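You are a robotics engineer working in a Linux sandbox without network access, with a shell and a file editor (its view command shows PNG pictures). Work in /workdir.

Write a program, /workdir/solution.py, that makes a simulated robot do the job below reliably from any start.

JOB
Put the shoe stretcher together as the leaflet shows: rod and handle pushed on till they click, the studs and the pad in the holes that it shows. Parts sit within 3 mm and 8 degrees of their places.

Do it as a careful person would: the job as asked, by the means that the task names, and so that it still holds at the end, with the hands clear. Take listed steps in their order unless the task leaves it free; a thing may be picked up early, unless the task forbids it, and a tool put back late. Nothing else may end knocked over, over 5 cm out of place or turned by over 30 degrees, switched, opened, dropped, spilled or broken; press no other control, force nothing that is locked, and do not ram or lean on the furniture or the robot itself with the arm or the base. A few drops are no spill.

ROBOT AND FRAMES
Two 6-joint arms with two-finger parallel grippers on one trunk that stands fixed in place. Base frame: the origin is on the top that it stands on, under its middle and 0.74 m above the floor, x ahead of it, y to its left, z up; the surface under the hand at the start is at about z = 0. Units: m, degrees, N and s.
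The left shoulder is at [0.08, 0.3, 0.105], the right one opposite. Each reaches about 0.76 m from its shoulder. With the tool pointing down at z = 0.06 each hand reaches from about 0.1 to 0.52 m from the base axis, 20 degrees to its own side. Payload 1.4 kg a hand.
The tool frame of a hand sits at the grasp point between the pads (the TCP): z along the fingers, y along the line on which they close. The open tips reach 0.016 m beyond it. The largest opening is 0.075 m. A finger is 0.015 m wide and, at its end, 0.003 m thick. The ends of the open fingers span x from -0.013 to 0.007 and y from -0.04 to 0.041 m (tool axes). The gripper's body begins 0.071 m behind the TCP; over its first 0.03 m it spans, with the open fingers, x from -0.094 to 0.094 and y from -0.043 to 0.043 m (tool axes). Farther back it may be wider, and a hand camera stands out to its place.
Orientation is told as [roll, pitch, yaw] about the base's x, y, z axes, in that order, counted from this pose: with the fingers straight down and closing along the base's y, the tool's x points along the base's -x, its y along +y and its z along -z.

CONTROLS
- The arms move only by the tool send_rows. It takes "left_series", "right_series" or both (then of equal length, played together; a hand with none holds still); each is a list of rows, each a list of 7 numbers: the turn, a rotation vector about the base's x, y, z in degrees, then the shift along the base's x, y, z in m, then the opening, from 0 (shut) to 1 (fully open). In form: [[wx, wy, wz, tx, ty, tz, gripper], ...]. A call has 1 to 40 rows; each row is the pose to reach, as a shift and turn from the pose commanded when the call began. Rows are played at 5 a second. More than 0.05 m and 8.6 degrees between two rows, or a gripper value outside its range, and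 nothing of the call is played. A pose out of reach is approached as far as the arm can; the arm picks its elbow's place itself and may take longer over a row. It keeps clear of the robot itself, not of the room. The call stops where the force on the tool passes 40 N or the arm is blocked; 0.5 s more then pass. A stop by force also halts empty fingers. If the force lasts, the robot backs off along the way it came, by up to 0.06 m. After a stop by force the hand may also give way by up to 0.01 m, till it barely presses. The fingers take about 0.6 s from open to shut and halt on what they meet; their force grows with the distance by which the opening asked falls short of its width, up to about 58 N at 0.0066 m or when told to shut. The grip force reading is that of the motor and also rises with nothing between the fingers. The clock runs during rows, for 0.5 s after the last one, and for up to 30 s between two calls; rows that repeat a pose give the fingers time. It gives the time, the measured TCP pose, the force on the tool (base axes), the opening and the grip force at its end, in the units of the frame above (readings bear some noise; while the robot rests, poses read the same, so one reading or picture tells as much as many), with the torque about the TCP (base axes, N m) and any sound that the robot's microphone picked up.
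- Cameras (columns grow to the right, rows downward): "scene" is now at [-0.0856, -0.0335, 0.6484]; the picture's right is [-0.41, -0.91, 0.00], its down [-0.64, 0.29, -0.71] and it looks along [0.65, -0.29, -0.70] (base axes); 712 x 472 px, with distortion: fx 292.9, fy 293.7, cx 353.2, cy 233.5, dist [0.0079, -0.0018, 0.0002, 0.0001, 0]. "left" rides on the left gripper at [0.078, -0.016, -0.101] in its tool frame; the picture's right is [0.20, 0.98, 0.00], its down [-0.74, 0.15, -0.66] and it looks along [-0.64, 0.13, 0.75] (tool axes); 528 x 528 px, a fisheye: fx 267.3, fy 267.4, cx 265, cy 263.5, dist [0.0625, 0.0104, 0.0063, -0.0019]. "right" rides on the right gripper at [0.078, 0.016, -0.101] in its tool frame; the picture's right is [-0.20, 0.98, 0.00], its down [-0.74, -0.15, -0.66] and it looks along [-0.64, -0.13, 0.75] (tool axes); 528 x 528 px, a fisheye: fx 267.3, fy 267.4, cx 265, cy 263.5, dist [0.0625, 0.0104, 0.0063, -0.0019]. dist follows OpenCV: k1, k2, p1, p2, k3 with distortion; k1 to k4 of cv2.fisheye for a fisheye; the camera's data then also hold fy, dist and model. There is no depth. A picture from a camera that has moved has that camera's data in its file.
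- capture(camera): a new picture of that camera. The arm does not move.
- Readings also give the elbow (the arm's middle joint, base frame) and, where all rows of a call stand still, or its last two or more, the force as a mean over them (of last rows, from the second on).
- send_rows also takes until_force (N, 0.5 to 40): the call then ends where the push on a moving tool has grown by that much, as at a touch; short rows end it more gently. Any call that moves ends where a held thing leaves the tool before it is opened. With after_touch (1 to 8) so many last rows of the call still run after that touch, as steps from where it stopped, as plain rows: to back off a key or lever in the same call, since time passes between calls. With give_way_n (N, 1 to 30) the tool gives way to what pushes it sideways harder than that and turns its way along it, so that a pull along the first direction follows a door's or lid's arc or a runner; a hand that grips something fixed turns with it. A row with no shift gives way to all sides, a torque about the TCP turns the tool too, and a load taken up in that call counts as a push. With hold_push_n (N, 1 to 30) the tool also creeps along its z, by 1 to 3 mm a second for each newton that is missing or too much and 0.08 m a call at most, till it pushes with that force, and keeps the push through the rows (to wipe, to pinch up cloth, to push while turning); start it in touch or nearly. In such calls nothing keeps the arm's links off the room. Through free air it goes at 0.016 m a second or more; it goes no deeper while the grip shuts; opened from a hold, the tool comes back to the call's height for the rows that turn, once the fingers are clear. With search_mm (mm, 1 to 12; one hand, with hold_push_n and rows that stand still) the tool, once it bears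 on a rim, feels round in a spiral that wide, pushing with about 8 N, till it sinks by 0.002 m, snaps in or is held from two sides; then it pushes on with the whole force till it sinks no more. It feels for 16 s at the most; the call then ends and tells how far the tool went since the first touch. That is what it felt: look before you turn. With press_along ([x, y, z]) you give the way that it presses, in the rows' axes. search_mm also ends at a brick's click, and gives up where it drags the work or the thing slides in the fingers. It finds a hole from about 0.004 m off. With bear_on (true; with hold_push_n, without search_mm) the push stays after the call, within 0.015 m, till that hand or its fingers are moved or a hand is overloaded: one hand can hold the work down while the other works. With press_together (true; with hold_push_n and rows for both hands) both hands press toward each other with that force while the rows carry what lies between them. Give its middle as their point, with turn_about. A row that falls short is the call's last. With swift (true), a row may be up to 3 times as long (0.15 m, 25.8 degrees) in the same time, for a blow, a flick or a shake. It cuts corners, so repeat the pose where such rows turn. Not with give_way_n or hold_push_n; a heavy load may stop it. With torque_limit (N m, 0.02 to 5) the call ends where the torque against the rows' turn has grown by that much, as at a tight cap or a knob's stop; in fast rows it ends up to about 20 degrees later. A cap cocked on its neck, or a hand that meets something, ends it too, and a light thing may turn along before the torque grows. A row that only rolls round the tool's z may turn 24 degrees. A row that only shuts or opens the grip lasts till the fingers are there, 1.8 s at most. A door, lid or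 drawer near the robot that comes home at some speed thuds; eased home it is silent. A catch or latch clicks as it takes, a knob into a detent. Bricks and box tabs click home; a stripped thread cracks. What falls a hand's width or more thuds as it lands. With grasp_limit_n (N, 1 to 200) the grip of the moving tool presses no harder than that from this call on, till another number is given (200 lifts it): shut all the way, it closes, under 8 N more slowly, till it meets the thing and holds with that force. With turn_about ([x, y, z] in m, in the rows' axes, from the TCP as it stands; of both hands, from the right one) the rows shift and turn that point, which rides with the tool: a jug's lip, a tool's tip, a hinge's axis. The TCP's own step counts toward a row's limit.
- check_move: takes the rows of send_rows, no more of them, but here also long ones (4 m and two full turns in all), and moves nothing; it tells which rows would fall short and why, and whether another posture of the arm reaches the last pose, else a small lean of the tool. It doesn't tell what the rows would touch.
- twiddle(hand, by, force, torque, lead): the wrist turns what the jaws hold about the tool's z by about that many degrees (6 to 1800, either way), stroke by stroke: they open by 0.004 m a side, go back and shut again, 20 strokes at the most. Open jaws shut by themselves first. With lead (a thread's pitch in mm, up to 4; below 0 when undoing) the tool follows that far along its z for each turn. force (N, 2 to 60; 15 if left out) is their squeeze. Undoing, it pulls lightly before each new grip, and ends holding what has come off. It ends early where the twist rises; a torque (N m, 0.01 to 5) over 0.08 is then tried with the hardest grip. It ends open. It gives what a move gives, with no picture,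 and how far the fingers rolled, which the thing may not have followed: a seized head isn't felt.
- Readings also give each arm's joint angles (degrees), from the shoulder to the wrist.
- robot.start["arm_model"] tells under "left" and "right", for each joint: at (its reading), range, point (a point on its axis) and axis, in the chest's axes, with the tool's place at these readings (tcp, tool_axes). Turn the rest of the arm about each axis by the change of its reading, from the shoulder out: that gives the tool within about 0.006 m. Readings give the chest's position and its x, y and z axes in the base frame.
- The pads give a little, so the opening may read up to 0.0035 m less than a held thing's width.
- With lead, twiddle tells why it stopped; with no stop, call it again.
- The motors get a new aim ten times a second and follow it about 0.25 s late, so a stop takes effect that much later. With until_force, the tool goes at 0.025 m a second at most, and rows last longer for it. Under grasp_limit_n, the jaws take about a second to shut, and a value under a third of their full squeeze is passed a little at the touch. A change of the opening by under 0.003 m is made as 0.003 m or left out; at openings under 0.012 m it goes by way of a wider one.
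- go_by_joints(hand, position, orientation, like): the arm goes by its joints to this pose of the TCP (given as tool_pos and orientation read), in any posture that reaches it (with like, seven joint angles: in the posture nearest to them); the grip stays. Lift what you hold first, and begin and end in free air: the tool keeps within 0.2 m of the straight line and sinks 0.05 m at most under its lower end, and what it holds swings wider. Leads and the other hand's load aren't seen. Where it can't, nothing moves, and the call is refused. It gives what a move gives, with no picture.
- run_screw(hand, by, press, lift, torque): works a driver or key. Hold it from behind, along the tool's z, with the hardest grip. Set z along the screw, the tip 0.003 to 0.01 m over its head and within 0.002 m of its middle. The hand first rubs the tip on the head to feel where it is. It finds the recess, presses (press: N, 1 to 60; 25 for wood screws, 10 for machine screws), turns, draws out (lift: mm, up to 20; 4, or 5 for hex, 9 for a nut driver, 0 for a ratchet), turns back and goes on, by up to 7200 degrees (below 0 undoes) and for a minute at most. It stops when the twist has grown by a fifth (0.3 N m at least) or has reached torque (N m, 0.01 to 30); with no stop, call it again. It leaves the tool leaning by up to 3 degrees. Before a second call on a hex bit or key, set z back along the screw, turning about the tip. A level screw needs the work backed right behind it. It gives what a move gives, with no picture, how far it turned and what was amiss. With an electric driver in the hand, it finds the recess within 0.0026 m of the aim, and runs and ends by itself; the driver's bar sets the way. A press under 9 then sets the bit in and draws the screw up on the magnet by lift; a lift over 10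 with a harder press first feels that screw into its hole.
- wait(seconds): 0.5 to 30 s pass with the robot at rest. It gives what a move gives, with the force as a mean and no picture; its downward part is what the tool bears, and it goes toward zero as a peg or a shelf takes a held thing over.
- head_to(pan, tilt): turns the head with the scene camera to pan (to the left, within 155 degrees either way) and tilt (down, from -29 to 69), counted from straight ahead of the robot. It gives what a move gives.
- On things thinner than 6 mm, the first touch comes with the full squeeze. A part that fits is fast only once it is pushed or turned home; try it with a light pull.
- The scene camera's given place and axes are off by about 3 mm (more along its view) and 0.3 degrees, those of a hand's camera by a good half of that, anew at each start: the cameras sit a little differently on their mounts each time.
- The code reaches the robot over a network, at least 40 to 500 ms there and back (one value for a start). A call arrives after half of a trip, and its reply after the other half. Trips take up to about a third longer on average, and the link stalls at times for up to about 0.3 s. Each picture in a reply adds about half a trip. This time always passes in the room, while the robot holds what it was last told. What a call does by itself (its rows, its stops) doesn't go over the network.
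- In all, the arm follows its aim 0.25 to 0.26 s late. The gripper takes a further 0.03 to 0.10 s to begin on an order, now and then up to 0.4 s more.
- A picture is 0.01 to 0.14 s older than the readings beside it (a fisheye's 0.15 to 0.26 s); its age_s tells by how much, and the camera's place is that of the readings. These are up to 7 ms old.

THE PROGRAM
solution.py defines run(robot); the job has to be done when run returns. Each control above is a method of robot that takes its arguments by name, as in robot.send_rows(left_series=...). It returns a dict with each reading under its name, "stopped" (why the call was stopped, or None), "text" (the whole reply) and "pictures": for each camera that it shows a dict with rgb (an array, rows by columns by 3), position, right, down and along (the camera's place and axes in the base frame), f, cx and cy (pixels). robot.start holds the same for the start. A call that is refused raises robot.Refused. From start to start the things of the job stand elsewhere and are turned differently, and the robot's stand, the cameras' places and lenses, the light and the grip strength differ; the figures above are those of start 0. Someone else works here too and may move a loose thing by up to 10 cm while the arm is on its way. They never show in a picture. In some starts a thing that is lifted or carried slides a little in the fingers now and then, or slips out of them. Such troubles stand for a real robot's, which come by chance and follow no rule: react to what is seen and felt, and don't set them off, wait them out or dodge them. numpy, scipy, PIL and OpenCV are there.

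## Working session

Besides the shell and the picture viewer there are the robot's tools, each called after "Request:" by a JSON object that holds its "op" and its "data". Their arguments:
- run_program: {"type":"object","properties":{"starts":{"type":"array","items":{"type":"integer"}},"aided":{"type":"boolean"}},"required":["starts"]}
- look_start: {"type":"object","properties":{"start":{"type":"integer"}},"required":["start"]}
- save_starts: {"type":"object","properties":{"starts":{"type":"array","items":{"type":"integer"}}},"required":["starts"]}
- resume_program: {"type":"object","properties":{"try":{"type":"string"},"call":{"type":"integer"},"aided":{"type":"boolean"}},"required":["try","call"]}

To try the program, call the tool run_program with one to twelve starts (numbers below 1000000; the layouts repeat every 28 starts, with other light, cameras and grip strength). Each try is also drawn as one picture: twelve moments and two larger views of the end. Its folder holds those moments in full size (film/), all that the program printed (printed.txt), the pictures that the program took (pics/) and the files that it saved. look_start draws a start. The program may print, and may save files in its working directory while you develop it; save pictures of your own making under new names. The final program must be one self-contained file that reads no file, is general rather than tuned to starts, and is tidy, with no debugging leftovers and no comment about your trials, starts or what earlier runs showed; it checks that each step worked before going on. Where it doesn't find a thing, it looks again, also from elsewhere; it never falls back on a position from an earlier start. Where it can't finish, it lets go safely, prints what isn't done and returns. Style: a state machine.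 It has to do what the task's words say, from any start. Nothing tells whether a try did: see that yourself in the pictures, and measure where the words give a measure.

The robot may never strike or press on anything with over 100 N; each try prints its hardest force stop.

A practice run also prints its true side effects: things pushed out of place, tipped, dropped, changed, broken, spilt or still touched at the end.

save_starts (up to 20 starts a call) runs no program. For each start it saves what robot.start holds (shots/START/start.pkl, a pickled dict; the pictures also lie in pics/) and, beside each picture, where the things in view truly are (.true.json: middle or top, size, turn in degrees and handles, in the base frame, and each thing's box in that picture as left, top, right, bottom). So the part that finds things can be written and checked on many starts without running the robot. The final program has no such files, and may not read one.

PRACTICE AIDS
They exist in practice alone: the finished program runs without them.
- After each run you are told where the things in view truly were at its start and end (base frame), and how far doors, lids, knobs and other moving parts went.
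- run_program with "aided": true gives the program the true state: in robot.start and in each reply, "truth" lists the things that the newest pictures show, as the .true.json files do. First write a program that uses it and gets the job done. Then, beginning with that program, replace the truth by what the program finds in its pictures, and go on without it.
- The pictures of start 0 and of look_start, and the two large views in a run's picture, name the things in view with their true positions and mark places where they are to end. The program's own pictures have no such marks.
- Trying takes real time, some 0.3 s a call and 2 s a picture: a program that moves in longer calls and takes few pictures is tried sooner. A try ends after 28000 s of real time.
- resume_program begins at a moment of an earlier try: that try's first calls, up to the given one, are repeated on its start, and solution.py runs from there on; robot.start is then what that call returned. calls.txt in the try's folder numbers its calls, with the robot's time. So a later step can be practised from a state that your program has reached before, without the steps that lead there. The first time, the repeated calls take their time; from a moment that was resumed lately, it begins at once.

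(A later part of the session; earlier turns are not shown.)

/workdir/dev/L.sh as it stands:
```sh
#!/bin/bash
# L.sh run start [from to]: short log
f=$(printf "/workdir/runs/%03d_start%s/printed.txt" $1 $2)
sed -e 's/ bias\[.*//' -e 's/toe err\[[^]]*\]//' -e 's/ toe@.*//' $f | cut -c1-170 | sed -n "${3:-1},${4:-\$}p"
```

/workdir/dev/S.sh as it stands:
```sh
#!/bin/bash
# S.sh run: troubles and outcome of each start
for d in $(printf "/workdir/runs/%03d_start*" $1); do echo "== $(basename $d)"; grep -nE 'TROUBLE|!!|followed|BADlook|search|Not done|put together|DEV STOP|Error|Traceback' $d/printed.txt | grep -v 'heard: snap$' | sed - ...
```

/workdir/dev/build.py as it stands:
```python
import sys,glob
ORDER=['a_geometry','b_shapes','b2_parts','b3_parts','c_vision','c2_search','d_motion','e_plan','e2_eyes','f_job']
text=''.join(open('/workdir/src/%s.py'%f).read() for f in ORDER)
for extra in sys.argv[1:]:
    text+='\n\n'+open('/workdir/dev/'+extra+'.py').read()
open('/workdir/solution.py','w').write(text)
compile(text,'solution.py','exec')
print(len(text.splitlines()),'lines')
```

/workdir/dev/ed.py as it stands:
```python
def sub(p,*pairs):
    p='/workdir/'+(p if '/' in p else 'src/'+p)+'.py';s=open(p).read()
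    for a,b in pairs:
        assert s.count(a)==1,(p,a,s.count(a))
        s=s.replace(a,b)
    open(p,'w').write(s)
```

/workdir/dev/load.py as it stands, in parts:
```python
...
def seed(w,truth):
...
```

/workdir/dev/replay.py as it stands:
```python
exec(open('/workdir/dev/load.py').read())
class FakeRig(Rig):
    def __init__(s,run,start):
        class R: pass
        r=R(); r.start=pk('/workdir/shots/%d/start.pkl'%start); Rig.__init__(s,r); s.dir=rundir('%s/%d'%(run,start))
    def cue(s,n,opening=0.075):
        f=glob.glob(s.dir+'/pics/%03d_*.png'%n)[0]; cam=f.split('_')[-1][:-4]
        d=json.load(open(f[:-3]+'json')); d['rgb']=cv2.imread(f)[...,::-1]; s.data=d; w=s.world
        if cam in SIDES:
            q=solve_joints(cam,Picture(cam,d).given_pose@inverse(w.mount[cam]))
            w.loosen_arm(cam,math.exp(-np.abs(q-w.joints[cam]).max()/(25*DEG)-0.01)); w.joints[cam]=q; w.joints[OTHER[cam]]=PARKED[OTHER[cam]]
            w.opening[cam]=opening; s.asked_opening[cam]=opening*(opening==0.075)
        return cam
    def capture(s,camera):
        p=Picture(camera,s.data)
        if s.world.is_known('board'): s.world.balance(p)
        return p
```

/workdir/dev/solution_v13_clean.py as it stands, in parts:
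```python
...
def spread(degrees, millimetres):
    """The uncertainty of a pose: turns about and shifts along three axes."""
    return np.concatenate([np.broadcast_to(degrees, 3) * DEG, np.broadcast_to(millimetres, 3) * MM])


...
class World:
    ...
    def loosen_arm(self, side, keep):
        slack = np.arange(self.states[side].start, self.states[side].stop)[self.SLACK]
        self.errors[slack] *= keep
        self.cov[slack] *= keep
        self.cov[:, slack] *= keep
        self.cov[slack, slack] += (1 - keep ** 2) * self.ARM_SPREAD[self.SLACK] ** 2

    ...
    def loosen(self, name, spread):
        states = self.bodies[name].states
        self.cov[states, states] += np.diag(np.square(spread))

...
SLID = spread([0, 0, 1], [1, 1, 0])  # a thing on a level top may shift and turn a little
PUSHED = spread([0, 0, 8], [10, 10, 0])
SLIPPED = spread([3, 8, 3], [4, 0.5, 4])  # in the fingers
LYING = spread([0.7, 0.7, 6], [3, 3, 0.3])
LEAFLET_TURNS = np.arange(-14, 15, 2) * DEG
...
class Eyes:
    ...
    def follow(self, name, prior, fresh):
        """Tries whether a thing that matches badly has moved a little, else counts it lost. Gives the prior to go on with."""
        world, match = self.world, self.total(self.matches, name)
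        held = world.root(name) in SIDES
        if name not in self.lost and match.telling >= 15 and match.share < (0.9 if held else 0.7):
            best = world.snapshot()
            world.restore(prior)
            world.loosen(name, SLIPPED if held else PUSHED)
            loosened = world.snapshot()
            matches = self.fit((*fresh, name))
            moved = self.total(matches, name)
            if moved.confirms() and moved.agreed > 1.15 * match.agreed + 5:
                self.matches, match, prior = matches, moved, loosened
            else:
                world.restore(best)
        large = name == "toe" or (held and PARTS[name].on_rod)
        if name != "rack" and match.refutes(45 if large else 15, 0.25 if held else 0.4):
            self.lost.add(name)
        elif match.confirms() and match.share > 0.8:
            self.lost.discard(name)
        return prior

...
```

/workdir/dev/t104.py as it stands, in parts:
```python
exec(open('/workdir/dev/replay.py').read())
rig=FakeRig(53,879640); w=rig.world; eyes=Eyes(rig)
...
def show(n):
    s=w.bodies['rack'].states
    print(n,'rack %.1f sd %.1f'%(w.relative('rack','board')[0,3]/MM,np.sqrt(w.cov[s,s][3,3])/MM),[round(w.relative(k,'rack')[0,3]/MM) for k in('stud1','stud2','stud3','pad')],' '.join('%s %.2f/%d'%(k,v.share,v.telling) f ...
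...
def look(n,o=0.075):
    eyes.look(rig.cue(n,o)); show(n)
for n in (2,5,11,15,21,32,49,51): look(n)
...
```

```bash
cd /workdir && python3 - <<'E'
s=open('dev/replay.py').read()
s=s.replace("            w.loosen_arm(cam,math","            if np.isnan(q).any(): return None\n            w.loosen_arm(cam,math").replace("s.asked_opening[cam]=opening*(opening==0.075)","s.asked_opening[cam]=0")
open('dev/replay.py','w').write(s)
s=open('dev/t104.py').read()
s=s.replace("    eyes.look(rig.cue(n,o)); show(n)","    cam=rig.cue(n,o)\n    if cam: eyes.look(cam); show(n)\n    else: print(n,'nan')")
open('dev/t104.py','w').write(s)
E
python3 dev/t104.py | tail -n 34 | cut -c1-200
```

```text
360 rack -27.8 sd 0.5 [-164, -212, -260, -235] board 0.94/188 rack 1.00/159 handle 0.96/56 set()
363 rack -27.5 sd 0.4 [-164, -212, -260, -235] board 0.55/169 rack 0.99/152 handle 0.92/84 set()
365 rack -27.4 sd 0.3 [-164, -212, -260, -235] board 0.96/96 rack 1.00/45 handle 0.96/91 set()
368 rack -27.3 sd 0.3 [-164, -212, -260, -235] board 0.81/95 rack 1.00/51 handle 0.96/100 set()
370 rack -27.3 sd 0.3 [-164, -212, -260, -235] board 0.63/105 rack 0.81/41 handle 0.83/106 set()
373 nan
375 rack -27.3 sd 1.0 [-164, -212, -260, -235] board 0.81/108 rack 0.97/91 rod 0.87/45 set()
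   followed rack [  0.    -0.    -0.02 -32.83  -1.12  -0.  ]
377 rack -60.1 sd 3.2 [-164, -212, -260, -235] board 0.61/135 rack 0.97/93 rod 0.74/18 set()
381 rack -62.5 sd 2.1 [-164, -212, -260, -235] board 0.68/155 rack 0.98/86 heel 0.95/76 rod 0.89/27 set()
388 rack -65.9 sd 1.1 [-164, -212, -260, -235] board 0.93/100 rack 1.00/97 heel 0.80/88 rod 0.94/33 set()
390 rack -66.6 sd 0.9 [-164, -212, -260, -235] board 0.97/184 rack 0.94/99 heel 0.83/86 rod 0.93/41 set()
392 rack -67.1 sd 0.7 [-164, -212, -260, -235] board 1.00/170 rack 0.99/97 heel 0.66/50 rod 0.98/43 set()
394 rack -67.3 sd 0.6 [-164, -212, -260, -235] board 0.93/161 rack 0.98/94 rod 0.69/32 set()
396 rack -67.4 sd 0.5 [-164, -212, -260, -235] board 0.90/160 rack 0.97/99 rod 0.77/35 set()
398 rack -67.5 sd 0.5 [-164, -212, -260, -235] board 0.88/160 rack 0.97/100 rod 0.69/32 set()
400 rack -67.5 sd 0.5 [-164, -212, -260, -235] board 0.84/160 rack 0.97/100 rod 0.91/33 set()
402 rack -67.5 sd 0.4 [-164, -212, -260, -235] board 0.88/161 rack 0.98/96 rod 0.81/36 set()
405 rack -67.9 sd 0.7 [-164, -212, -260, -235] board 1.00/169 rack 0.98/88 heel 0.79/28 rod 0.90/48 set()
407 rack -67.8 sd 0.7 [-164, -212, -260, -235] board 0.75/159 rack 0.90/99 heel 1.00/82 rod 0.00/10 set()
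412 rack -67.5 sd 0.7 [-164, -212, -260, -235] board 0.91/116 rack 0.83/58 toe 0.97/159 heel 0.81/26 stud1 0.00/13 stud2 0.00/15 pad 0.00/53 {'stud2', 'pad'}
   followed rack [-0.   -0.    0.1  -8.63  0.23 -0.  ]
414 rack -76.1 sd 0.4 [-164, -212, -260, -235] board 0.90/126 rack 0.90/51 toe 0.95/132 heel 0.88/25 stud1 1.00/22 pad 0.00/27 {'stud2', 'pad'}
416 rack -76.1 sd 0.3 [-164, -212, -260, -235] board 0.93/130 rack 0.83/121 toe 0.92/137 heel 0.96/26 stud1 0.78/23 {'stud2', 'pad'}
418 rack -76.0 sd 0.3 [-164, -212, -260, -235] board 0.94/127 rack 0.82/113 toe 0.78/125 heel 0.64/22 stud1 0.70/10 {'stud2', 'pad'}
421 rack -76.0 sd 0.3 [-164, -212, -260, -235] board 0.96/125 rack 0.83/106 toe 0.78/117 heel 0.71/24 {'stud2', 'pad'}
424 rack -76.0 sd 0.3 [-164, -212, -260, -235] board 0.76/148 rack 0.82/105 heel 0.95/111 {'stud2', 'pad'}
426 rack -76.0 sd 0.3 [-164, -212, -260, -235] board 0.76/147 rack 0.82/107 heel 0.95/110 spacer 0.89/28 {'stud2', 'pad'}
428 rack -76.1 sd 0.3 [-164, -212, -260, -235] board 0.78/142 rack 0.85/102 heel 0.79/107 spacer 0.78/36 {'stud2', 'pad'}
430 rack -76.2 sd 0.3 [-164, -212, -260, -235] board 0.79/140 rack 0.86/102 heel 0.85/102 spacer 0.95/42 {'stud2', 'pad'}
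445 rack -76.2 sd 0.3 [-164, -212, -260, -235] board 0.80/140 rack 0.87/103 heel 0.66/64 spacer 0.89/28 {'stud2', 'pad'}
449 rack -76.4 sd 0.3 [-164, -212, -260, -235] board 0.83/157 rack 0.90/94 heel 0.84/77 spacer 0.97/30 {'stud2', 'pad'}
459 rack -76.2 sd 0.3 [-164, -212, -260, -235] board 0.99/139 rack 0.96/93 toe 0.98/106 stud1 1.00/29 stud2 1.00/26 stud3 0.00/20 pad 0.00/26 {'stud3', 'pad'}
461 rack -76.4 sd 0.2 [-164, -212, -260, -235] board 0.98/133 rack 0.97/93 toe 0.99/93 stud1 1.00/33 stud2 1.00/26 stud3 0.00/23 pad 0.00/21 {'stud3', 'pad'}
```

```bash
cd /workdir && python3 - <<'E'
exec(open('/workdir/dev/ed.py').read())
sub('e2_eyes',
 ("PUSHED = spread([0, 0, 8], [10, 10, 0])\n","PUSHED = spread([0, 0, 8], [10, 10, 0])\nPUSHED_ASIDE = spread([0, 0, 8], [0.5, 10, 0])  # only the parts on the rack tell how far it has slid lengthwise\n"),
 ("            world.loosen(name, SLIPPED if held else PUSHED)\n",
  "            bare = name == \"rack\" and match.telling < self.matches[name].telling + 15\n            world.loosen(name, SLIPPED if held else PUSHED_ASIDE if bare else PUSHED)\n"))
E
python3 dev/t104.py | tail -n 27 | cut -c1-200
```

```text
   followed rack [ 0.   -0.   -0.06  0.01 -1.1   0.  ]
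377 rack -27.3 sd 1.2 [-164, -212, -260, -235] board 0.76/105 rack 0.97/89 rod 0.79/19 set()
381 rack -27.3 sd 1.2 [-164, -212, -260, -235] board 0.77/138 rack 0.98/87 heel 0.95/80 rod 0.93/29 set()
388 rack -27.6 sd 0.5 [-164, -212, -260, -235] board 0.93/100 rack 1.00/151 heel 0.82/89 rod 0.94/33 set()
390 rack -27.7 sd 0.4 [-164, -212, -260, -235] board 0.96/185 rack 1.00/145 heel 0.83/86 rod 0.93/41 set()
392 rack -27.7 sd 0.4 [-164, -212, -260, -235] board 1.00/170 rack 1.00/141 heel 0.65/49 rod 0.95/43 set()
394 rack -27.7 sd 0.3 [-164, -212, -260, -235] board 0.93/161 rack 1.00/138 rod 0.72/32 set()
396 rack -27.7 sd 0.3 [-164, -212, -260, -235] board 0.88/160 rack 0.96/141 rod 0.72/36 set()
398 rack -27.7 sd 0.3 [-164, -212, -260, -235] board 0.88/160 rack 0.95/142 rod 0.72/32 set()
400 rack -27.7 sd 0.3 [-164, -212, -260, -235] board 0.86/160 rack 0.96/140 rod 0.91/33 set()
402 rack -27.7 sd 0.3 [-164, -212, -260, -235] board 0.89/161 rack 0.99/141 rod 0.78/36 set()
405 rack -27.9 sd 0.6 [-164, -212, -260, -235] board 1.00/169 rack 1.00/134 heel 0.79/28 rod 0.88/48 set()
407 rack -28.0 sd 0.5 [-164, -212, -260, -235] board 0.78/153 rack 0.99/121 heel 1.00/81 set()
412 rack -28.4 sd 0.2 [-164, -212, -260, -235] board 0.97/108 rack 0.98/64 toe 0.96/150 heel 0.83/29 stud1 1.00/19 stud2 0.79/24 pad 1.00/46 set()
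414 rack -28.4 sd 0.2 [-164, -212, -260, -235] board 0.98/118 rack 0.98/57 toe 0.96/151 heel 0.88/25 stud1 0.95/19 stud2 0.92/24 pad 1.00/50 set()
416 rack -28.5 sd 0.1 [-164, -212, -260, -235] board 0.98/123 rack 0.91/117 toe 0.84/122 heel 0.93/27 stud1 1.00/20 stud2 0.75/24 pad 1.00/52 set()
418 rack -28.5 sd 0.1 [-164, -212, -260, -235] board 0.98/121 rack 0.89/102 toe 0.76/120 heel 0.64/22 stud1 1.00/16 pad 0.88/56 set()
421 rack -28.5 sd 0.1 [-164, -212, -260, -235] board 0.98/121 rack 0.93/92 toe 0.74/116 heel 0.88/24 stud1 1.00/16 pad 0.85/48 set()
424 rack -28.5 sd 0.1 [-164, -212, -260, -235] board 0.80/138 rack 0.88/110 heel 0.95/110 set()
426 rack -28.5 sd 0.1 [-164, -212, -260, -235] board 0.81/139 rack 0.87/112 heel 0.95/110 spacer 0.89/28 set()
428 rack -28.6 sd 0.1 [-164, -212, -260, -235] board 0.87/128 rack 0.90/98 heel 0.82/107 spacer 0.80/35 set()
430 rack -28.6 sd 0.1 [-164, -212, -260, -235] board 0.87/127 rack 0.90/98 heel 0.85/103 spacer 0.93/42 set()
   followed toe [-0.    0.    0.67 -2.56 -0.63  0.  ]
445 rack -28.6 sd 0.1 [-164, -212, -260, -235] board 0.88/127 rack 0.90/99 heel 0.90/105 spacer 0.98/42 set()
449 rack -28.6 sd 0.1 [-164, -212, -260, -235] board 0.87/147 rack 0.99/105 heel 0.93/80 spacer 1.00/28 set()
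459 rack -28.7 sd 0.1 [-164, -212, -260, -235] board 0.98/141 rack 0.99/99 toe 1.00/108 stud1 1.00/31 stud2 1.00/30 stud3 1.00/24 pad 1.00/46 set()
461 rack -28.7 sd 0.1 [-164, -212, -260, -235] board 0.99/134 rack 0.99/101 toe 1.00/93 stud1 0.94/36 stud2 1.00/33 stud3 1.00/29 pad 0.96/50 set()
```

```bash
cd /workdir && cat > dev/CONF.py <<'E'
CONF.update(seconds=4200,setbacks=12,misses=7)
DEV['save']=True
import builtins as _b
def print(*a,**k):
    k.pop('flush',None)
    with open('log.txt','a') as f: _b.print(*a,file=f,**k)
    if a and str(a[0]).startswith(('Not done','The shoe','DEV STOP')): _b.print(*a)
E
cp dev/CONF.py dev/CONF_quiet.py; sed -e 's/printed.txt/log.txt/g' dev/S.sh > dev/S2.sh; sed -e 's/printed.txt/log.txt/g' dev/L.sh > dev/L2.sh; chmod +x dev/S2.sh dev/L2.sh; python3 dev/build.py; cp solution.py dev/solution_v14_clean.py; rm -rf src_v14; cp -r src src_v14; python3 dev/build.py hooks; du -sh runs; df -h /workdir | tail -1; python3 - <<'E'
import random
random.seed(1402)
print([random.randrange(4000,35000)*28+L for L in (20,20,20,20,25,25,25,27,27,4,12,7)])
E
```

```text
2592 lines
2742 lines
16G	runs
/dev/vda        252G   18G   64G  23% /
[678824, 707608, 132740, 575280, 150525, 436041, 944913, 818943, 642991, 890628, 168880, 352611]
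```

Request:
{"op": "run_program", "data": {"starts": [678824,707608,132740,575280,150525,436041,944913,818943,642991,890628,168880,352611], "aided": true}}

```text
start 678824: the program ran to its end; ended at 1256 s after 495 calls; force stops 0; side effects: none; picture: runs/055_start678824/film.png
truly, at the start (base frame, m): stretcher toe block middle [0.256, 0.09, 0.031], turned 173.0 degrees; length spacer middle [0.535, -0.049, 0.035], turned 0.0 degrees; stretcher heel block middle [0.684, 0.166, 0.032], turned 76.0 degrees; bunion stud middle [0.14, -0.07, 0.032], turned 0.0 degrees; bunion stud middle [0.188, -0.07, 0.032], turned 0.0 degrees; bunion stud middle [0.236, -0.07, 0.032], turned 0.0 degrees; instep pad middle [0.165, -0.01, 0.032], turned 0.0 degrees; stretcher rod middle [0.385, -0.049, 0.033], turned -90.0 degrees; stretcher handle middle [0.639, -0.025, 0.034], turned -179.0 degrees; shoe stretcher leaflet middle [0.401, 0.34, 0.133], turned -1.0 degrees; shoe stretcher project board middle [0.4, 0.05, 0.005], turned 0.0 degrees; parts rack middle [0.4, -0.04, 0.021], turned 0.0 degrees
truly, at the end (base frame, m): stretcher toe block middle [0.24, 0.092, 0.031], turned 178.0 degrees; length spacer middle [0.342, 0.089, 0.032], turned -1.0 degrees; stretcher heel block middle [0.39, 0.089, 0.032], turned -1.0 degrees; bunion stud middle [0.25, 0.109, 0.043], turned -61.0 degrees; bunion stud middle [0.224, 0.075, 0.039], turned -165.0 degrees; bunion stud middle [0.2, 0.109, 0.036], turned -136.0 degrees; instep pad middle [0.276, 0.09, 0.049], turned -16.0 degrees; stretcher handle middle [0.436, 0.087, 0.033], turned -95.0 degrees; shoe stretcher leaflet middle [0.401, 0.34, 0.133], turned -1.0 degrees
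The shoe stretcher is put together.

start 707608: the program ran to its end; ended at 1111 s after 478 calls; force stops 0; side effects: none; picture: runs/055_start707608/film.png
truly, at the start (base frame, m): stretcher toe block middle [0.256, 0.09, 0.031], turned 173.0 degrees; length spacer middle [0.535, -0.049, 0.035], turned 0.0 degrees; stretcher heel block middle [0.684, 0.166, 0.032], turned 76.0 degrees; bunion stud middle [0.14, -0.07, 0.032], turned 0.0 degrees; bunion stud middle [0.188, -0.07, 0.032], turned 0.0 degrees; bunion stud middle [0.236, -0.07, 0.032], turned 0.0 degrees; instep pad middle [0.165, -0.01, 0.032], turned 0.0 degrees; stretcher rod middle [0.385, -0.049, 0.033], turned -90.0 degrees; stretcher handle middle [0.639, -0.025, 0.034], turned -179.0 degrees; shoe stretcher leaflet middle [0.401, 0.34, 0.133], turned -1.0 degrees; shoe stretcher project board middle [0.4, 0.05, 0.005], turned 0.0 degrees; parts rack middle [0.4, -0.04, 0.021], turned 0.0 degrees
truly, at the end (base frame, m): stretcher toe block middle [0.254, 0.091, 0.031], turned 180.0 degrees; length spacer middle [0.356, 0.092, 0.032], turned 1.0 degrees; stretcher heel block middle [0.404, 0.093, 0.032], turned 1.0 degrees; bunion stud middle [0.263, 0.108, 0.043], turned -59.0 degrees; bunion stud middle [0.238, 0.074, 0.039], turned -16.0 degrees; bunion stud middle [0.213, 0.108, 0.036], turned -59.0 degrees; instep pad middle [0.29, 0.092, 0.049], turned -15.0 degrees; stretcher handle middle [0.45, 0.093, 0.033], turned 115.0 degrees; shoe stretcher leaflet middle [0.401, 0.34, 0.133], turned -1.0 degrees
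The shoe stretcher is put together.

start 132740: the program ran to its end; ended at 1159 s after 488 calls; force stops 0; side effects: none; picture: runs/055_start132740/film.png
truly, at the start (base frame, m): stretcher toe block middle [0.256, 0.09, 0.031], turned 173.0 degrees; length spacer middle [0.535, -0.049, 0.035], turned 0.0 degrees; stretcher heel block middle [0.684, 0.166, 0.032], turned 76.0 degrees; bunion stud middle [0.14, -0.07, 0.032], turned 0.0 degrees; bunion stud middle [0.188, -0.07, 0.032], turned 0.0 degrees; bunion stud middle [0.236, -0.07, 0.032], turned 0.0 degrees; instep pad middle [0.165, -0.01, 0.032], turned 0.0 degrees; stretcher rod middle [0.385, -0.049, 0.033], turned -90.0 degrees; stretcher handle middle [0.639, -0.025, 0.034], turned -179.0 degrees; shoe stretcher leaflet middle [0.402, 0.342, 0.133], turned -2.0 degrees; shoe stretcher project board middle [0.4, 0.05, 0.005], turned 0.0 degrees; parts rack middle [0.4, -0.04, 0.021], turned 0.0 degrees
truly, at the end (base frame, m): stretcher toe block middle [0.242, 0.089, 0.031], turned 178.0 degrees; length spacer middle [0.344, 0.088, 0.032], turned -1.0 degrees; stretcher heel block middle [0.392, 0.087, 0.032], turned -1.0 degrees; bunion stud middle [0.251, 0.106, 0.043], turned -62.0 degrees; bunion stud middle [0.226, 0.072, 0.039], turned -162.0 degrees; bunion stud middle [0.201, 0.107, 0.036], turned -151.0 degrees; instep pad middle [0.278, 0.089, 0.049], turned -166.0 degrees; stretcher handle middle [0.438, 0.086, 0.033], turned -96.0 degrees; shoe stretcher leaflet middle [0.402, 0.342, 0.133], turned -2.0 degrees
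The shoe stretcher is put together.

start 575280: the program ran to its end; ended at 1281 s after 489 calls; force stops 0; side effects: none; picture: runs/055_start575280/film.png
truly, at the start (base frame, m): stretcher toe block middle [0.256, 0.09, 0.031], turned 173.0 degrees; length spacer middle [0.535, -0.049, 0.035], turned 0.0 degrees; stretcher heel block middle [0.684, 0.166, 0.032], turned 76.0 degrees; bunion stud middle [0.14, -0.07, 0.032], turned 0.0 degrees; bunion stud middle [0.188, -0.07, 0.032], turned 0.0 degrees; bunion stud middle [0.236, -0.07, 0.032], turned 0.0 degrees; instep pad middle [0.165, -0.01, 0.032], turned 0.0 degrees; stretcher rod middle [0.385, -0.049, 0.033], turned -90.0 degrees; stretcher handle middle [0.639, -0.025, 0.034], turned -179.0 degrees; shoe stretcher leaflet middle [0.401, 0.34, 0.133], turned -1.0 degrees; shoe stretcher project board middle [0.4, 0.05, 0.005], turned 0.0 degrees; parts rack middle [0.4, -0.04, 0.021], turned 0.0 degrees
truly, at the end (base frame, m): stretcher toe block middle [0.243, 0.091, 0.031], turned 180.0 degrees; length spacer middle [0.345, 0.092, 0.032], turned 1.0 degrees; stretcher heel block middle [0.392, 0.093, 0.032], turned 0.0 degrees; bunion stud middle [0.252, 0.108, 0.043], turned -61.0 degrees; bunion stud middle [0.228, 0.074, 0.039], turned -16.0 degrees; bunion stud middle [0.202, 0.107, 0.036], turned 170.0 degrees; instep pad middle [0.279, 0.091, 0.049], turned -16.0 degrees; stretcher handle middle [0.439, 0.094, 0.033], turned -92.0 degrees; shoe stretcher leaflet middle [0.401, 0.34, 0.133], turned -1.0 degrees
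The shoe stretcher is put together.

start 150525: the program ran to its end; ended at 1214 s after 498 calls; force stops 0; side effects: none; picture: runs/055_start150525/film.png
truly, at the start (base frame, m): stretcher toe block middle [0.256, 0.09, 0.031], turned 172.0 degrees; length spacer middle [0.535, -0.049, 0.035], turned 0.0 degrees; stretcher heel block middle [0.687, 0.126, 0.032], turned 128.0 degrees; bunion stud middle [0.14, -0.07, 0.032], turned 0.0 degrees; bunion stud middle [0.188, -0.07, 0.032], turned 0.0 degrees; bunion stud middle [0.236, -0.07, 0.032], turned 0.0 degrees; instep pad middle [0.165, -0.01, 0.032], turned 0.0 degrees; stretcher rod middle [0.385, -0.049, 0.033], turned -90.0 degrees; stretcher handle middle [0.639, -0.025, 0.034], turned 174.0 degrees; shoe stretcher leaflet middle [0.407, 0.344, 0.133], turned -1.0 degrees; shoe stretcher project board middle [0.4, 0.05, 0.005], turned 0.0 degrees; parts rack middle [0.4, -0.04, 0.021], turned 0.0 degrees
truly, at the end (base frame, m): stretcher toe block middle [0.242, 0.093, 0.031], turned -176.0 degrees; length spacer middle [0.344, 0.101, 0.032], turned 5.0 degrees; stretcher heel block middle [0.391, 0.105, 0.032], turned 5.0 degrees; bunion stud middle [0.25, 0.11, 0.043], turned -55.0 degrees; bunion stud middle [0.228, 0.074, 0.039], turned -11.0 degrees; bunion stud middle [0.2, 0.106, 0.036], turned -55.0 degrees; instep pad middle [0.278, 0.096, 0.049], turned -25.0 degrees; stretcher handle middle [0.438, 0.109, 0.033], turned 101.0 degrees; shoe stretcher leaflet middle [0.407, 0.344, 0.133], turned -1.0 degrees
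The shoe stretcher is put together.

start 436041: the program ran to its end; ended at 1350 s after 541 calls; force stops 0; side effects: none; picture: runs/055_start436041/film.png
truly, at the start (base frame, m): stretcher toe block middle [0.256, 0.09, 0.031], turned 172.0 degrees; length spacer middle [0.535, -0.049, 0.035], turned 0.0 degrees; stretcher heel block middle [0.687, 0.126, 0.032], turned 128.0 degrees; bunion stud middle [0.14, -0.07, 0.032], turned 0.0 degrees; bunion stud middle [0.188, -0.07, 0.032], turned 0.0 degrees; bunion stud middle [0.236, -0.07, 0.032], turned 0.0 degrees; instep pad middle [0.165, -0.01, 0.032], turned 0.0 degrees; stretcher rod middle [0.385, -0.049, 0.033], turned -90.0 degrees; stretcher handle middle [0.639, -0.025, 0.034], turned 174.0 degrees; shoe stretcher leaflet middle [0.407, 0.344, 0.133], turned -1.0 degrees; shoe stretcher project board middle [0.4, 0.05, 0.005], turned 0.0 degrees; parts rack middle [0.4, -0.04, 0.021], turned 0.0 degrees
truly, at the end (base frame, m): stretcher toe block middle [0.242, 0.092, 0.031], turned 178.0 degrees; length spacer middle [0.344, 0.091, 0.032], turned -1.0 degrees; stretcher heel block middle [0.392, 0.091, 0.032], turned -1.0 degrees; bunion stud middle [0.251, 0.109, 0.043], turned -63.0 degrees; bunion stud middle [0.226, 0.075, 0.039], turned -16.0 degrees; bunion stud middle [0.201, 0.109, 0.036], turned -61.0 degrees; instep pad middle [0.278, 0.091, 0.049], turned -163.0 degrees; stretcher handle middle [0.438, 0.089, 0.033], turned -94.0 degrees; shoe stretcher leaflet middle [0.407, 0.344, 0.133], turned -1.0 degrees
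The shoe stretcher is put together.

start 944913: the program ran to its end; ended at 1306 s after 556 calls; force stops 0; side effects: none; picture: runs/055_start944913/film.png
truly, at the start (base frame, m): stretcher toe block middle [0.256, 0.09, 0.031], turned 172.0 degrees; length spacer middle [0.535, -0.049, 0.035], turned 0.0 degrees; stretcher heel block middle [0.687, 0.126, 0.032], turned 128.0 degrees; bunion stud middle [0.14, -0.07, 0.032], turned 0.0 degrees; bunion stud middle [0.188, -0.07, 0.032], turned 0.0 degrees; bunion stud middle [0.236, -0.07, 0.032], turned 0.0 degrees; instep pad middle [0.165, -0.01, 0.032], turned 0.0 degrees; stretcher rod middle [0.385, -0.049, 0.033], turned -90.0 degrees; stretcher handle middle [0.639, -0.025, 0.034], turned 174.0 degrees; shoe stretcher leaflet middle [0.407, 0.344, 0.133], turned -1.0 degrees; shoe stretcher project board middle [0.4, 0.05, 0.005], turned 0.0 degrees; parts rack middle [0.4, -0.04, 0.021], turned 0.0 degrees
truly, at the end (base frame, m): stretcher toe block middle [0.242, 0.09, 0.031], turned -179.0 degrees; length spacer middle [0.345, 0.093, 0.032], turned 2.0 degrees; stretcher heel block middle [0.392, 0.094, 0.032], turned 2.0 degrees; bunion stud middle [0.251, 0.107, 0.043], turned -58.0 degrees; bunion stud middle [0.227, 0.072, 0.039], turned -163.0 degrees; bunion stud middle [0.201, 0.106, 0.036], turned -58.0 degrees; instep pad middle [0.278, 0.091, 0.049], turned -162.0 degrees; stretcher handle middle [0.439, 0.096, 0.033], turned -93.0 degrees; shoe stretcher leaflet middle [0.407, 0.344, 0.133], turned -1.0 degrees
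The shoe stretcher is put together.

start 818943: the program ran to its end; ended at 1369 s after 503 calls; force stops 0; side effects: none; picture: runs/055_start818943/film.png
truly, at the start (base frame, m): stretcher toe block middle [0.256, 0.09, 0.031], turned 172.0 degrees; length spacer middle [0.535, -0.049, 0.035], turned 0.0 degrees; stretcher heel block middle [0.673, 0.111, 0.032], turned 158.0 degrees; bunion stud middle [0.14, -0.07, 0.032], turned 0.0 degrees; bunion stud middle [0.188, -0.07, 0.032], turned 0.0 degrees; bunion stud middle [0.236, -0.07, 0.032], turned 0.0 degrees; instep pad middle [0.165, -0.01, 0.032], turned 0.0 degrees; stretcher rod middle [0.385, -0.049, 0.033], turned -90.0 degrees; stretcher handle middle [0.639, -0.025, 0.034], turned 174.0 degrees; shoe stretcher leaflet middle [0.388, 0.344, 0.133], turned -3.0 degrees; shoe stretcher project board middle [0.4, 0.05, 0.005], turned 0.0 degrees; parts rack middle [0.4, -0.04, 0.021], turned 0.0 degrees
truly, at the end (base frame, m): stretcher toe block middle [0.253, 0.09, 0.031], turned -176.0 degrees; length spacer middle [0.355, 0.098, 0.032], turned 4.0 degrees; stretcher heel block middle [0.403, 0.102, 0.032], turned 4.0 degrees; bunion stud middle [0.261, 0.107, 0.043], turned -22.0 degrees; bunion stud middle [0.238, 0.072, 0.039], turned 20.0 degrees; bunion stud middle [0.211, 0.104, 0.036], turned -25.0 degrees; instep pad middle [0.289, 0.092, 0.049], turned 109.0 degrees; stretcher handle middle [0.449, 0.105, 0.033], turned 101.0 degrees; shoe stretcher leaflet middle [0.388, 0.344, 0.133], turned -3.0 degrees
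The shoe stretcher is put together.

start 642991: the program ran to its end; ended at 1086 s after 468 calls; force stops 0; side effects: none; picture: runs/055_start642991/film.png
truly, at the start (base frame, m): stretcher toe block middle [0.256, 0.09, 0.031], turned 172.0 degrees; length spacer middle [0.535, -0.049, 0.035], turned 0.0 degrees; stretcher heel block middle [0.673, 0.111, 0.032], turned 158.0 degrees; bunion stud middle [0.14, -0.07, 0.032], turned 0.0 degrees; bunion stud middle [0.188, -0.07, 0.032], turned 0.0 degrees; bunion stud middle [0.236, -0.07, 0.032], turned 0.0 degrees; instep pad middle [0.165, -0.01, 0.032], turned 0.0 degrees; stretcher rod middle [0.385, -0.049, 0.033], turned -90.0 degrees; stretcher handle middle [0.639, -0.025, 0.034], turned 174.0 degrees; shoe stretcher leaflet middle [0.387, 0.342, 0.133], turned -2.0 degrees; shoe stretcher project board middle [0.4, 0.05, 0.005], turned 0.0 degrees; parts rack middle [0.4, -0.04, 0.021], turned 0.0 degrees
truly, at the end (base frame, m): stretcher toe block middle [0.254, 0.088, 0.031], turned 178.0 degrees; length spacer middle [0.356, 0.086, 0.032], turned -1.0 degrees; stretcher heel block middle [0.403, 0.086, 0.032], turned -1.0 degrees; bunion stud middle [0.263, 0.105, 0.043], turned -29.0 degrees; bunion stud middle [0.237, 0.071, 0.039], turned 13.0 degrees; bunion stud middle [0.213, 0.105, 0.036], turned 167.0 degrees; instep pad middle [0.29, 0.088, 0.049], turned 74.0 degrees; stretcher handle middle [0.45, 0.085, 0.033], turned -97.0 degrees; shoe stretcher leaflet middle [0.387, 0.342, 0.133], turned -2.0 degrees
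The shoe stretcher is put together.

start 890628: the program ran to its end; ended at 1132 s after 521 calls; force stops 0; side effects: none; picture: runs/055_start890628/film.png
truly, at the start (base frame, m): stretcher toe block middle [0.356, 0.09, 0.031], turned 172.0 degrees; length spacer middle [0.635, -0.049, 0.035], turned 0.0 degrees; stretcher heel block middle [0.724, 0.117, 0.032], turned -45.0 degrees; bunion stud middle [0.24, -0.07, 0.032], turned 0.0 degrees; bunion stud middle [0.288, -0.07, 0.032], turned 0.0 degrees; bunion stud middle [0.336, -0.07, 0.032], turned 0.0 degrees; instep pad middle [0.265, -0.01, 0.032], turned 0.0 degrees; stretcher rod middle [0.485, -0.049, 0.033], turned -90.0 degrees; stretcher handle middle [0.739, -0.025, 0.034], turned 174.0 degrees; shoe stretcher leaflet middle [0.438, 0.338, 0.133], turned -2.0 degrees; shoe stretcher project board middle [0.5, 0.05, 0.005], turned 0.0 degrees; parts rack middle [0.5, -0.04, 0.021], turned 0.0 degrees
truly, at the end (base frame, m): stretcher toe block middle [0.352, 0.088, 0.031], turned -179.0 degrees; length spacer middle [0.454, 0.09, 0.032], turned 1.0 degrees; stretcher heel block middle [0.502, 0.09, 0.032], turned 1.0 degrees; bunion stud middle [0.36, 0.106, 0.043], turned -57.0 degrees; bunion stud middle [0.337, 0.071, 0.039], turned -15.0 degrees; bunion stud middle [0.311, 0.104, 0.036], turned 163.0 degrees; instep pad middle [0.388, 0.089, 0.049], turned -29.0 degrees; stretcher handle middle [0.548, 0.092, 0.033], turned -92.0 degrees; shoe stretcher leaflet middle [0.438, 0.338, 0.133], turned -2.0 degrees
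The shoe stretcher is put together.

start 168880: the program ran to its end; ended at 1390 s after 519 calls; force stops 0; side effects: none; picture: runs/055_start168880/film.png
truly, at the start (base frame, m): stretcher toe block middle [0.356, 0.09, 0.031], turned 171.0 degrees; length spacer middle [0.635, -0.049, 0.035], turned 0.0 degrees; stretcher heel block middle [0.735, 0.09, 0.032], turned 0.0 degrees; bunion stud middle [0.24, -0.07, 0.032], turned 0.0 degrees; bunion stud middle [0.288, -0.07, 0.032], turned 0.0 degrees; bunion stud middle [0.336, -0.07, 0.032], turned 0.0 degrees; instep pad middle [0.265, -0.01, 0.032], turned 0.0 degrees; stretcher rod middle [0.485, -0.049, 0.033], turned -90.0 degrees; stretcher handle middle [0.739, -0.025, 0.034], turned 174.0 degrees; shoe stretcher leaflet middle [0.544, 0.334, 0.133], turned 2.0 degrees; shoe stretcher project board middle [0.5, 0.05, 0.005], turned 0.0 degrees; parts rack middle [0.5, -0.04, 0.021], turned 0.0 degrees
truly, at the end (base frame, m): stretcher toe block middle [0.352, 0.089, 0.031], turned -177.0 degrees; length spacer middle [0.454, 0.095, 0.032], turned 3.0 degrees; stretcher heel block middle [0.503, 0.098, 0.032], turned 3.0 degrees; bunion stud middle [0.36, 0.106, 0.043], turned -56.0 degrees; bunion stud middle [0.337, 0.072, 0.039], turned -161.0 degrees; bunion stud middle [0.31, 0.104, 0.036], turned -57.0 degrees; instep pad middle [0.388, 0.091, 0.049], turned -21.0 degrees; stretcher rod middle [0.478, 0.096, 0.033], turned 93.0 degrees; stretcher handle middle [0.548, 0.1, 0.033], turned 99.0 degrees; shoe stretcher leaflet middle [0.544, 0.334, 0.133], turned 2.0 degrees
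The shoe stretcher is put together.

start 352611: the program ran to its end; ended at 1539 s after 583 calls; force stops 0; side effects: none; picture: runs/055_start352611/film.png
truly, at the start (base frame, m): stretcher toe block middle [0.349, 0.075, 0.031], turned 165.0 degrees; length spacer middle [0.611, -0.095, 0.035], turned -7.0 degrees; stretcher heel block middle [0.781, 0.065, 0.032], turned -136.0 degrees; bunion stud middle [0.216, -0.071, 0.032], turned -7.0 degrees; bunion stud middle [0.263, -0.077, 0.032], turned -7.0 degrees; bunion stud middle [0.311, -0.082, 0.032], turned -7.0 degrees; instep pad middle [0.247, -0.014, 0.032], turned -7.0 degrees; stretcher rod middle [0.462, -0.079, 0.033], turned -97.0 degrees; stretcher handle middle [0.716, -0.083, 0.034], turned 167.0 degrees; shoe stretcher leaflet middle [0.539, 0.339, 0.133], turned 2.0 degrees; parts rack middle [0.477, -0.071, 0.021], turned -7.0 degrees; shoe stretcher project board middle [0.488, 0.019, 0.005], turned -7.0 degrees
truly, at the end (base frame, m): stretcher toe block middle [0.338, 0.076, 0.031], turned 171.0 degrees; length spacer middle [0.439, 0.061, 0.032], turned -8.0 degrees; stretcher heel block middle [0.486, 0.055, 0.032], turned -8.0 degrees; bunion stud middle [0.349, 0.092, 0.043], turned -70.0 degrees; bunion stud middle [0.32, 0.062, 0.039], turned -39.0 degrees; bunion stud middle [0.3, 0.098, 0.036], turned -173.0 degrees; instep pad middle [0.373, 0.07, 0.049], turned 172.0 degrees; stretcher handle middle [0.532, 0.047, 0.033], turned -101.0 degrees; shoe stretcher leaflet middle [0.539, 0.339, 0.133], turned 2.0 degrees
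The shoe stretcher is put together.
```

```bash
cd /workdir; python3 dev/build.py; cmp solution.py dev/solution_v14_clean.py && echo clean; dev/S2.sh 55 110 12 | grep -v "search heel\|put together\|held thing left\|followed pad"; cat dev/endcheck.py
```

```text
2592 lines
clean
== 055_start132740
35:   followed rod [-3.1  0.5  1.  -0.4 -0.2  1.2]
205:  BADlook 89 [263] r | handle err[11.5 0.6 1.2] 
277:  TROUBLE the fingers did not close on the stud1
spacer staged 1; heel staged 1; handle staged 1; FINISH toe [call 486, 1545 s, clock 1149]
== 055_start150525
35:   followed rod [-3.3 -7.4 -1.  -0.7 -0.1  0.9]
154:   followed heel [ 0.6 -1.8 -0.5 -3.6  0.4  3.1]
193:   followed heel [ 0.4  1.   0.1 -0.  -0.2  6.2]
spacer staged 1; heel staged 3; handle staged 1; FINISH toe [call 496, 1667 s, clock 1203]
== 055_start168880
58:   followed rod [-0.7 -7.8 -1.  -0.8 -0.4  0.9]
184:   followed heel [-1.  -2.5 -1.2  0.  -0.3 -0.4]
193:   followed heel [ 0.5 -1.2  0.1 -0.3  0.   0.1]
spacer staged 1; handle staged 1; FINISH toe [call 515, 1936 s, clock 1369]
== 055_start352611
64:   followed rod [-2.  -7.6 -0.5 -1.1 -0.1  2.5]
133:  TROUBLE the heel is not where it was
stud2 engages 5; heel staged 2; handle staged 1; FINISH toe [call 579, 2149 s, clock 1518]
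== 055_start436041
28:   followed heel [-0.1 -0.   0.6 -6.2 -1.7 -0. ]
157:   followed heel [ 1.4 -2.1 -0.8 -4.5  0.4  2.9]
220:   followed toe [-0.   0.   1.4  0.1  0.8  0. ]
pad engages 2; spacer staged 1; heel staged 3; handle staged 1; FINISH toe [call 538, 1954 s, clock 1334]
== 055_start575280
spacer staged 1; heel staged 1; handle staged 1; FINISH toe [call 485, 1741 s, clock 1256]
== 055_start642991
29:   followed spacer [-0.   0.   2.2 -0.3 -1.3  0. ]
96:   followed handle [-0.   0.  -4.9 12.2  0.2 -0. ]
spacer staged 1; heel staged 1; FINISH toe [call 466, 1594 s, clock 1073]
== 055_start678824
140:   followed heel [ 0.  -0.   6.2  4.6  0.6 -0. ]
289:  TROUBLE the fingers did not close on the stud1
spacer staged 1; heel staged 1; handle staged 1; FINISH toe [call 493, 1794 s, clock 1246]
== 055_start707608
35:   followed rod [-1.5 -6.1 -0.8 -0.6 -0.2  0.7]
72:   followed toe [0.  0.  1.1 8.2 2.1 0. ]
168:   followed heel [ 0.  -1.8  0.1 -0.4 -0.  -1.5]
spacer staged 1; heel staged 1; handle staged 1; FINISH toe [call 476, 1613 s, clock 1100]
== 055_start818943
28:  TROUBLE the rod is not where it was
50:   followed rod [-1.9 -6.9 -1.  -0.6 -0.2  0.6]
88:   followed toe [0.  0.  1.2 9.6 2.9 0. ]
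182:   followed heel [ 0.6 -4.9 -1.5 -0.8  0.7 -5.9]
spacer staged 1; heel staged 2; handle staged 1; FINISH toe [call 500, 1991 s, clock 1355]
== 055_start890628
58:   followed rod [-1.5 -8.  -1.4 -0.7 -0.3  0.6]
135:   followed heel [  0.   -0.   -5.1 -11.2   1.9   0. ]
spacer staged 1; handle staged 1; FINISH toe [call 517, 1790 s, clock 1114]
== 055_start944913
52:   [67] send_rows !! right hand out of reach, approached as far as the arm can: row 1 (row 1: the arm would
60:  TROUBLE the rod has not gone home
178:   followed heel [ 0.3 -1.8 -1.  -3.3  1.   2.5]
stud3 engages 2; spacer staged 1; heel staged 2; handle staged 1; FINISH toe [call 553, 1841 s, clock 1290]
import numpy as np,sys
# start: toe, spacer, heel, studs x3, pad, handle  (true end middles, mm)
D={
964710:[(372,-180),(440,-256),(473,-293),(391,-176),(349,-180),(357,-138),(396,-207),(503,-327)],
686373:[(387,-180),(456,-255),(489,-290),(406,-175),(363,-180),(371,-138),(411,-207),(520,-324)],
259544:[(373,91),(475,99),(522,103),(381,109),(358,73),(331,105),(409,94),(569,105)],
256239:[(337,-66),(408,-139),(442,-174),(356,-61),(313,-67),(320,-25),(362,-92),(474,-207)],
234317:[(309,-110),(378,-186),(411,-221),(328,-105),(285,-109),(294,-68),(333,-136),(441,-255)],
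376106:[(308,-37),(376,-113),(408,-148),(326,-32),(285,-37),(293,5),(332,-63),(439,-183)],
423577:[(370,-173),(440,-247),(473,-282),(389,-168),(347,-173),(354,-131),(394,-199),(505,-315)],
751767:[(389,-54),(455,-132),(487,-168),(408,-50),(366,-53),(376,-11),(413,-81),(516,-204)],
229200:[(245,92),(347,95),(395,96),(254,109),(229,75),(204,109),(280,93),(441,96)],
915516:[(366,-162),(434,-239),(466,-274),(386,-158),(343,-162),(352,-120),(390,-190),(497,-309)],
627264:[(379,-37),(449,-111),(482,-145),(397,-32),(355,-37),(363,5),(404,-63),(514,-178)],
500949:[(352,-23),(416,-104),(445,-141),(371,-20),(329,-22),(340,20),(375,-52),(474,-177)],
}
if len(sys.argv)>1: D=eval(open(sys.argv[1]).read())
names='spacer heel studA studB studC pad handle'.split()
want=np.array([(76+5.9+19.75,0),(76+46+27.2,0),(76-67.05,17),(76-92.05,-17),(76-117.05,17),(76-40.05,0),(76+103.2+16.3,0)])
print('start  ',*['%13s'%n for n in names],' worst')
for k,p in D.items():
    p=np.array(p,float);u=p[7]-p[0];u/=np.linalg.norm(u);v=np.array([-u[1],u[0]])
    r=(p[1:]-p[0])@np.array([u,v]).T-want
    print(k,*['%6.1f %6.1f'%tuple(x) for x in r],' %.1f'%np.linalg.norm(r,axis=1).max())
```

```bash
cd /workdir && cmp solution.py dev/solution_v14_clean.py && wc -l solution.py && ls runs | tail -5 && python3 -c "import ast;ast.parse(open('solution.py').read());print('ok')" && cat dev/endcheck.py
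```

```text
2592 solution.py
055_start678824
055_start707608
055_start818943
055_start890628
055_start944913
ok
import numpy as np,sys
# start: toe, spacer, heel, studs x3, pad, handle  (true end middles, mm)
D={
964710:[(372,-180),(440,-256),(473,-293),(391,-176),(349,-180),(357,-138),(396,-207),(503,-327)],
686373:[(387,-180),(456,-255),(489,-290),(406,-175),(363,-180),(371,-138),(411,-207),(520,-324)],
259544:[(373,91),(475,99),(522,103),(381,109),(358,73),(331,105),(409,94),(569,105)],
256239:[(337,-66),(408,-139),(442,-174),(356,-61),(313,-67),(320,-25),(362,-92),(474,-207)],
234317:[(309,-110),(378,-186),(411,-221),(328,-105),(285,-109),(294,-68),(333,-136),(441,-255)],
376106:[(308,-37),(376,-113),(408,-148),(326,-32),(285,-37),(293,5),(332,-63),(439,-183)],
423577:[(370,-173),(440,-247),(473,-282),(389,-168),(347,-173),(354,-131),(394,-199),(505,-315)],
751767:[(389,-54),(455,-132),(487,-168),(408,-50),(366,-53),(376,-11),(413,-81),(516,-204)],
229200:[(245,92),(347,95),(395,96),(254,109),(229,75),(204,109),(280,93),(441,96)],
915516:[(366,-162),(434,-239),(466,-274),(386,-158),(343,-162),(352,-120),(390,-190),(497,-309)],
627264:[(379,-37),(449,-111),(482,-145),(397,-32),(355,-37),(363,5),(404,-63),(514,-178)],
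500949:[(352,-23),(416,-104),(445,-141),(371,-20),(329,-22),(340,20),(375,-52),(474,-177)],
}
if len(sys.argv)>1: D=eval(open(sys.argv[1]).read())
names='spacer heel studA studB studC pad handle'.split()
want=np.array([(76+5.9+19.75,0),(76+46+27.2,0),(76-67.05,17),(76-92.05,-17),(76-117.05,17),(76-40.05,0),(76+103.2+16.3,0)])
print('start  ',*['%13s'%n for n in names],' worst')
for k,p in D.items():
    p=np.array(p,float);u=p[7]-p[0];u/=np.linalg.norm(u);v=np.array([-u[1],u[0]])
    r=(p[1:]-p[0])@np.array([u,v]).T-want
    print(k,*['%6.1f %6.1f'%tuple(x) for x in r],' %.1f'%np.linalg.norm(r,axis=1).max())
```

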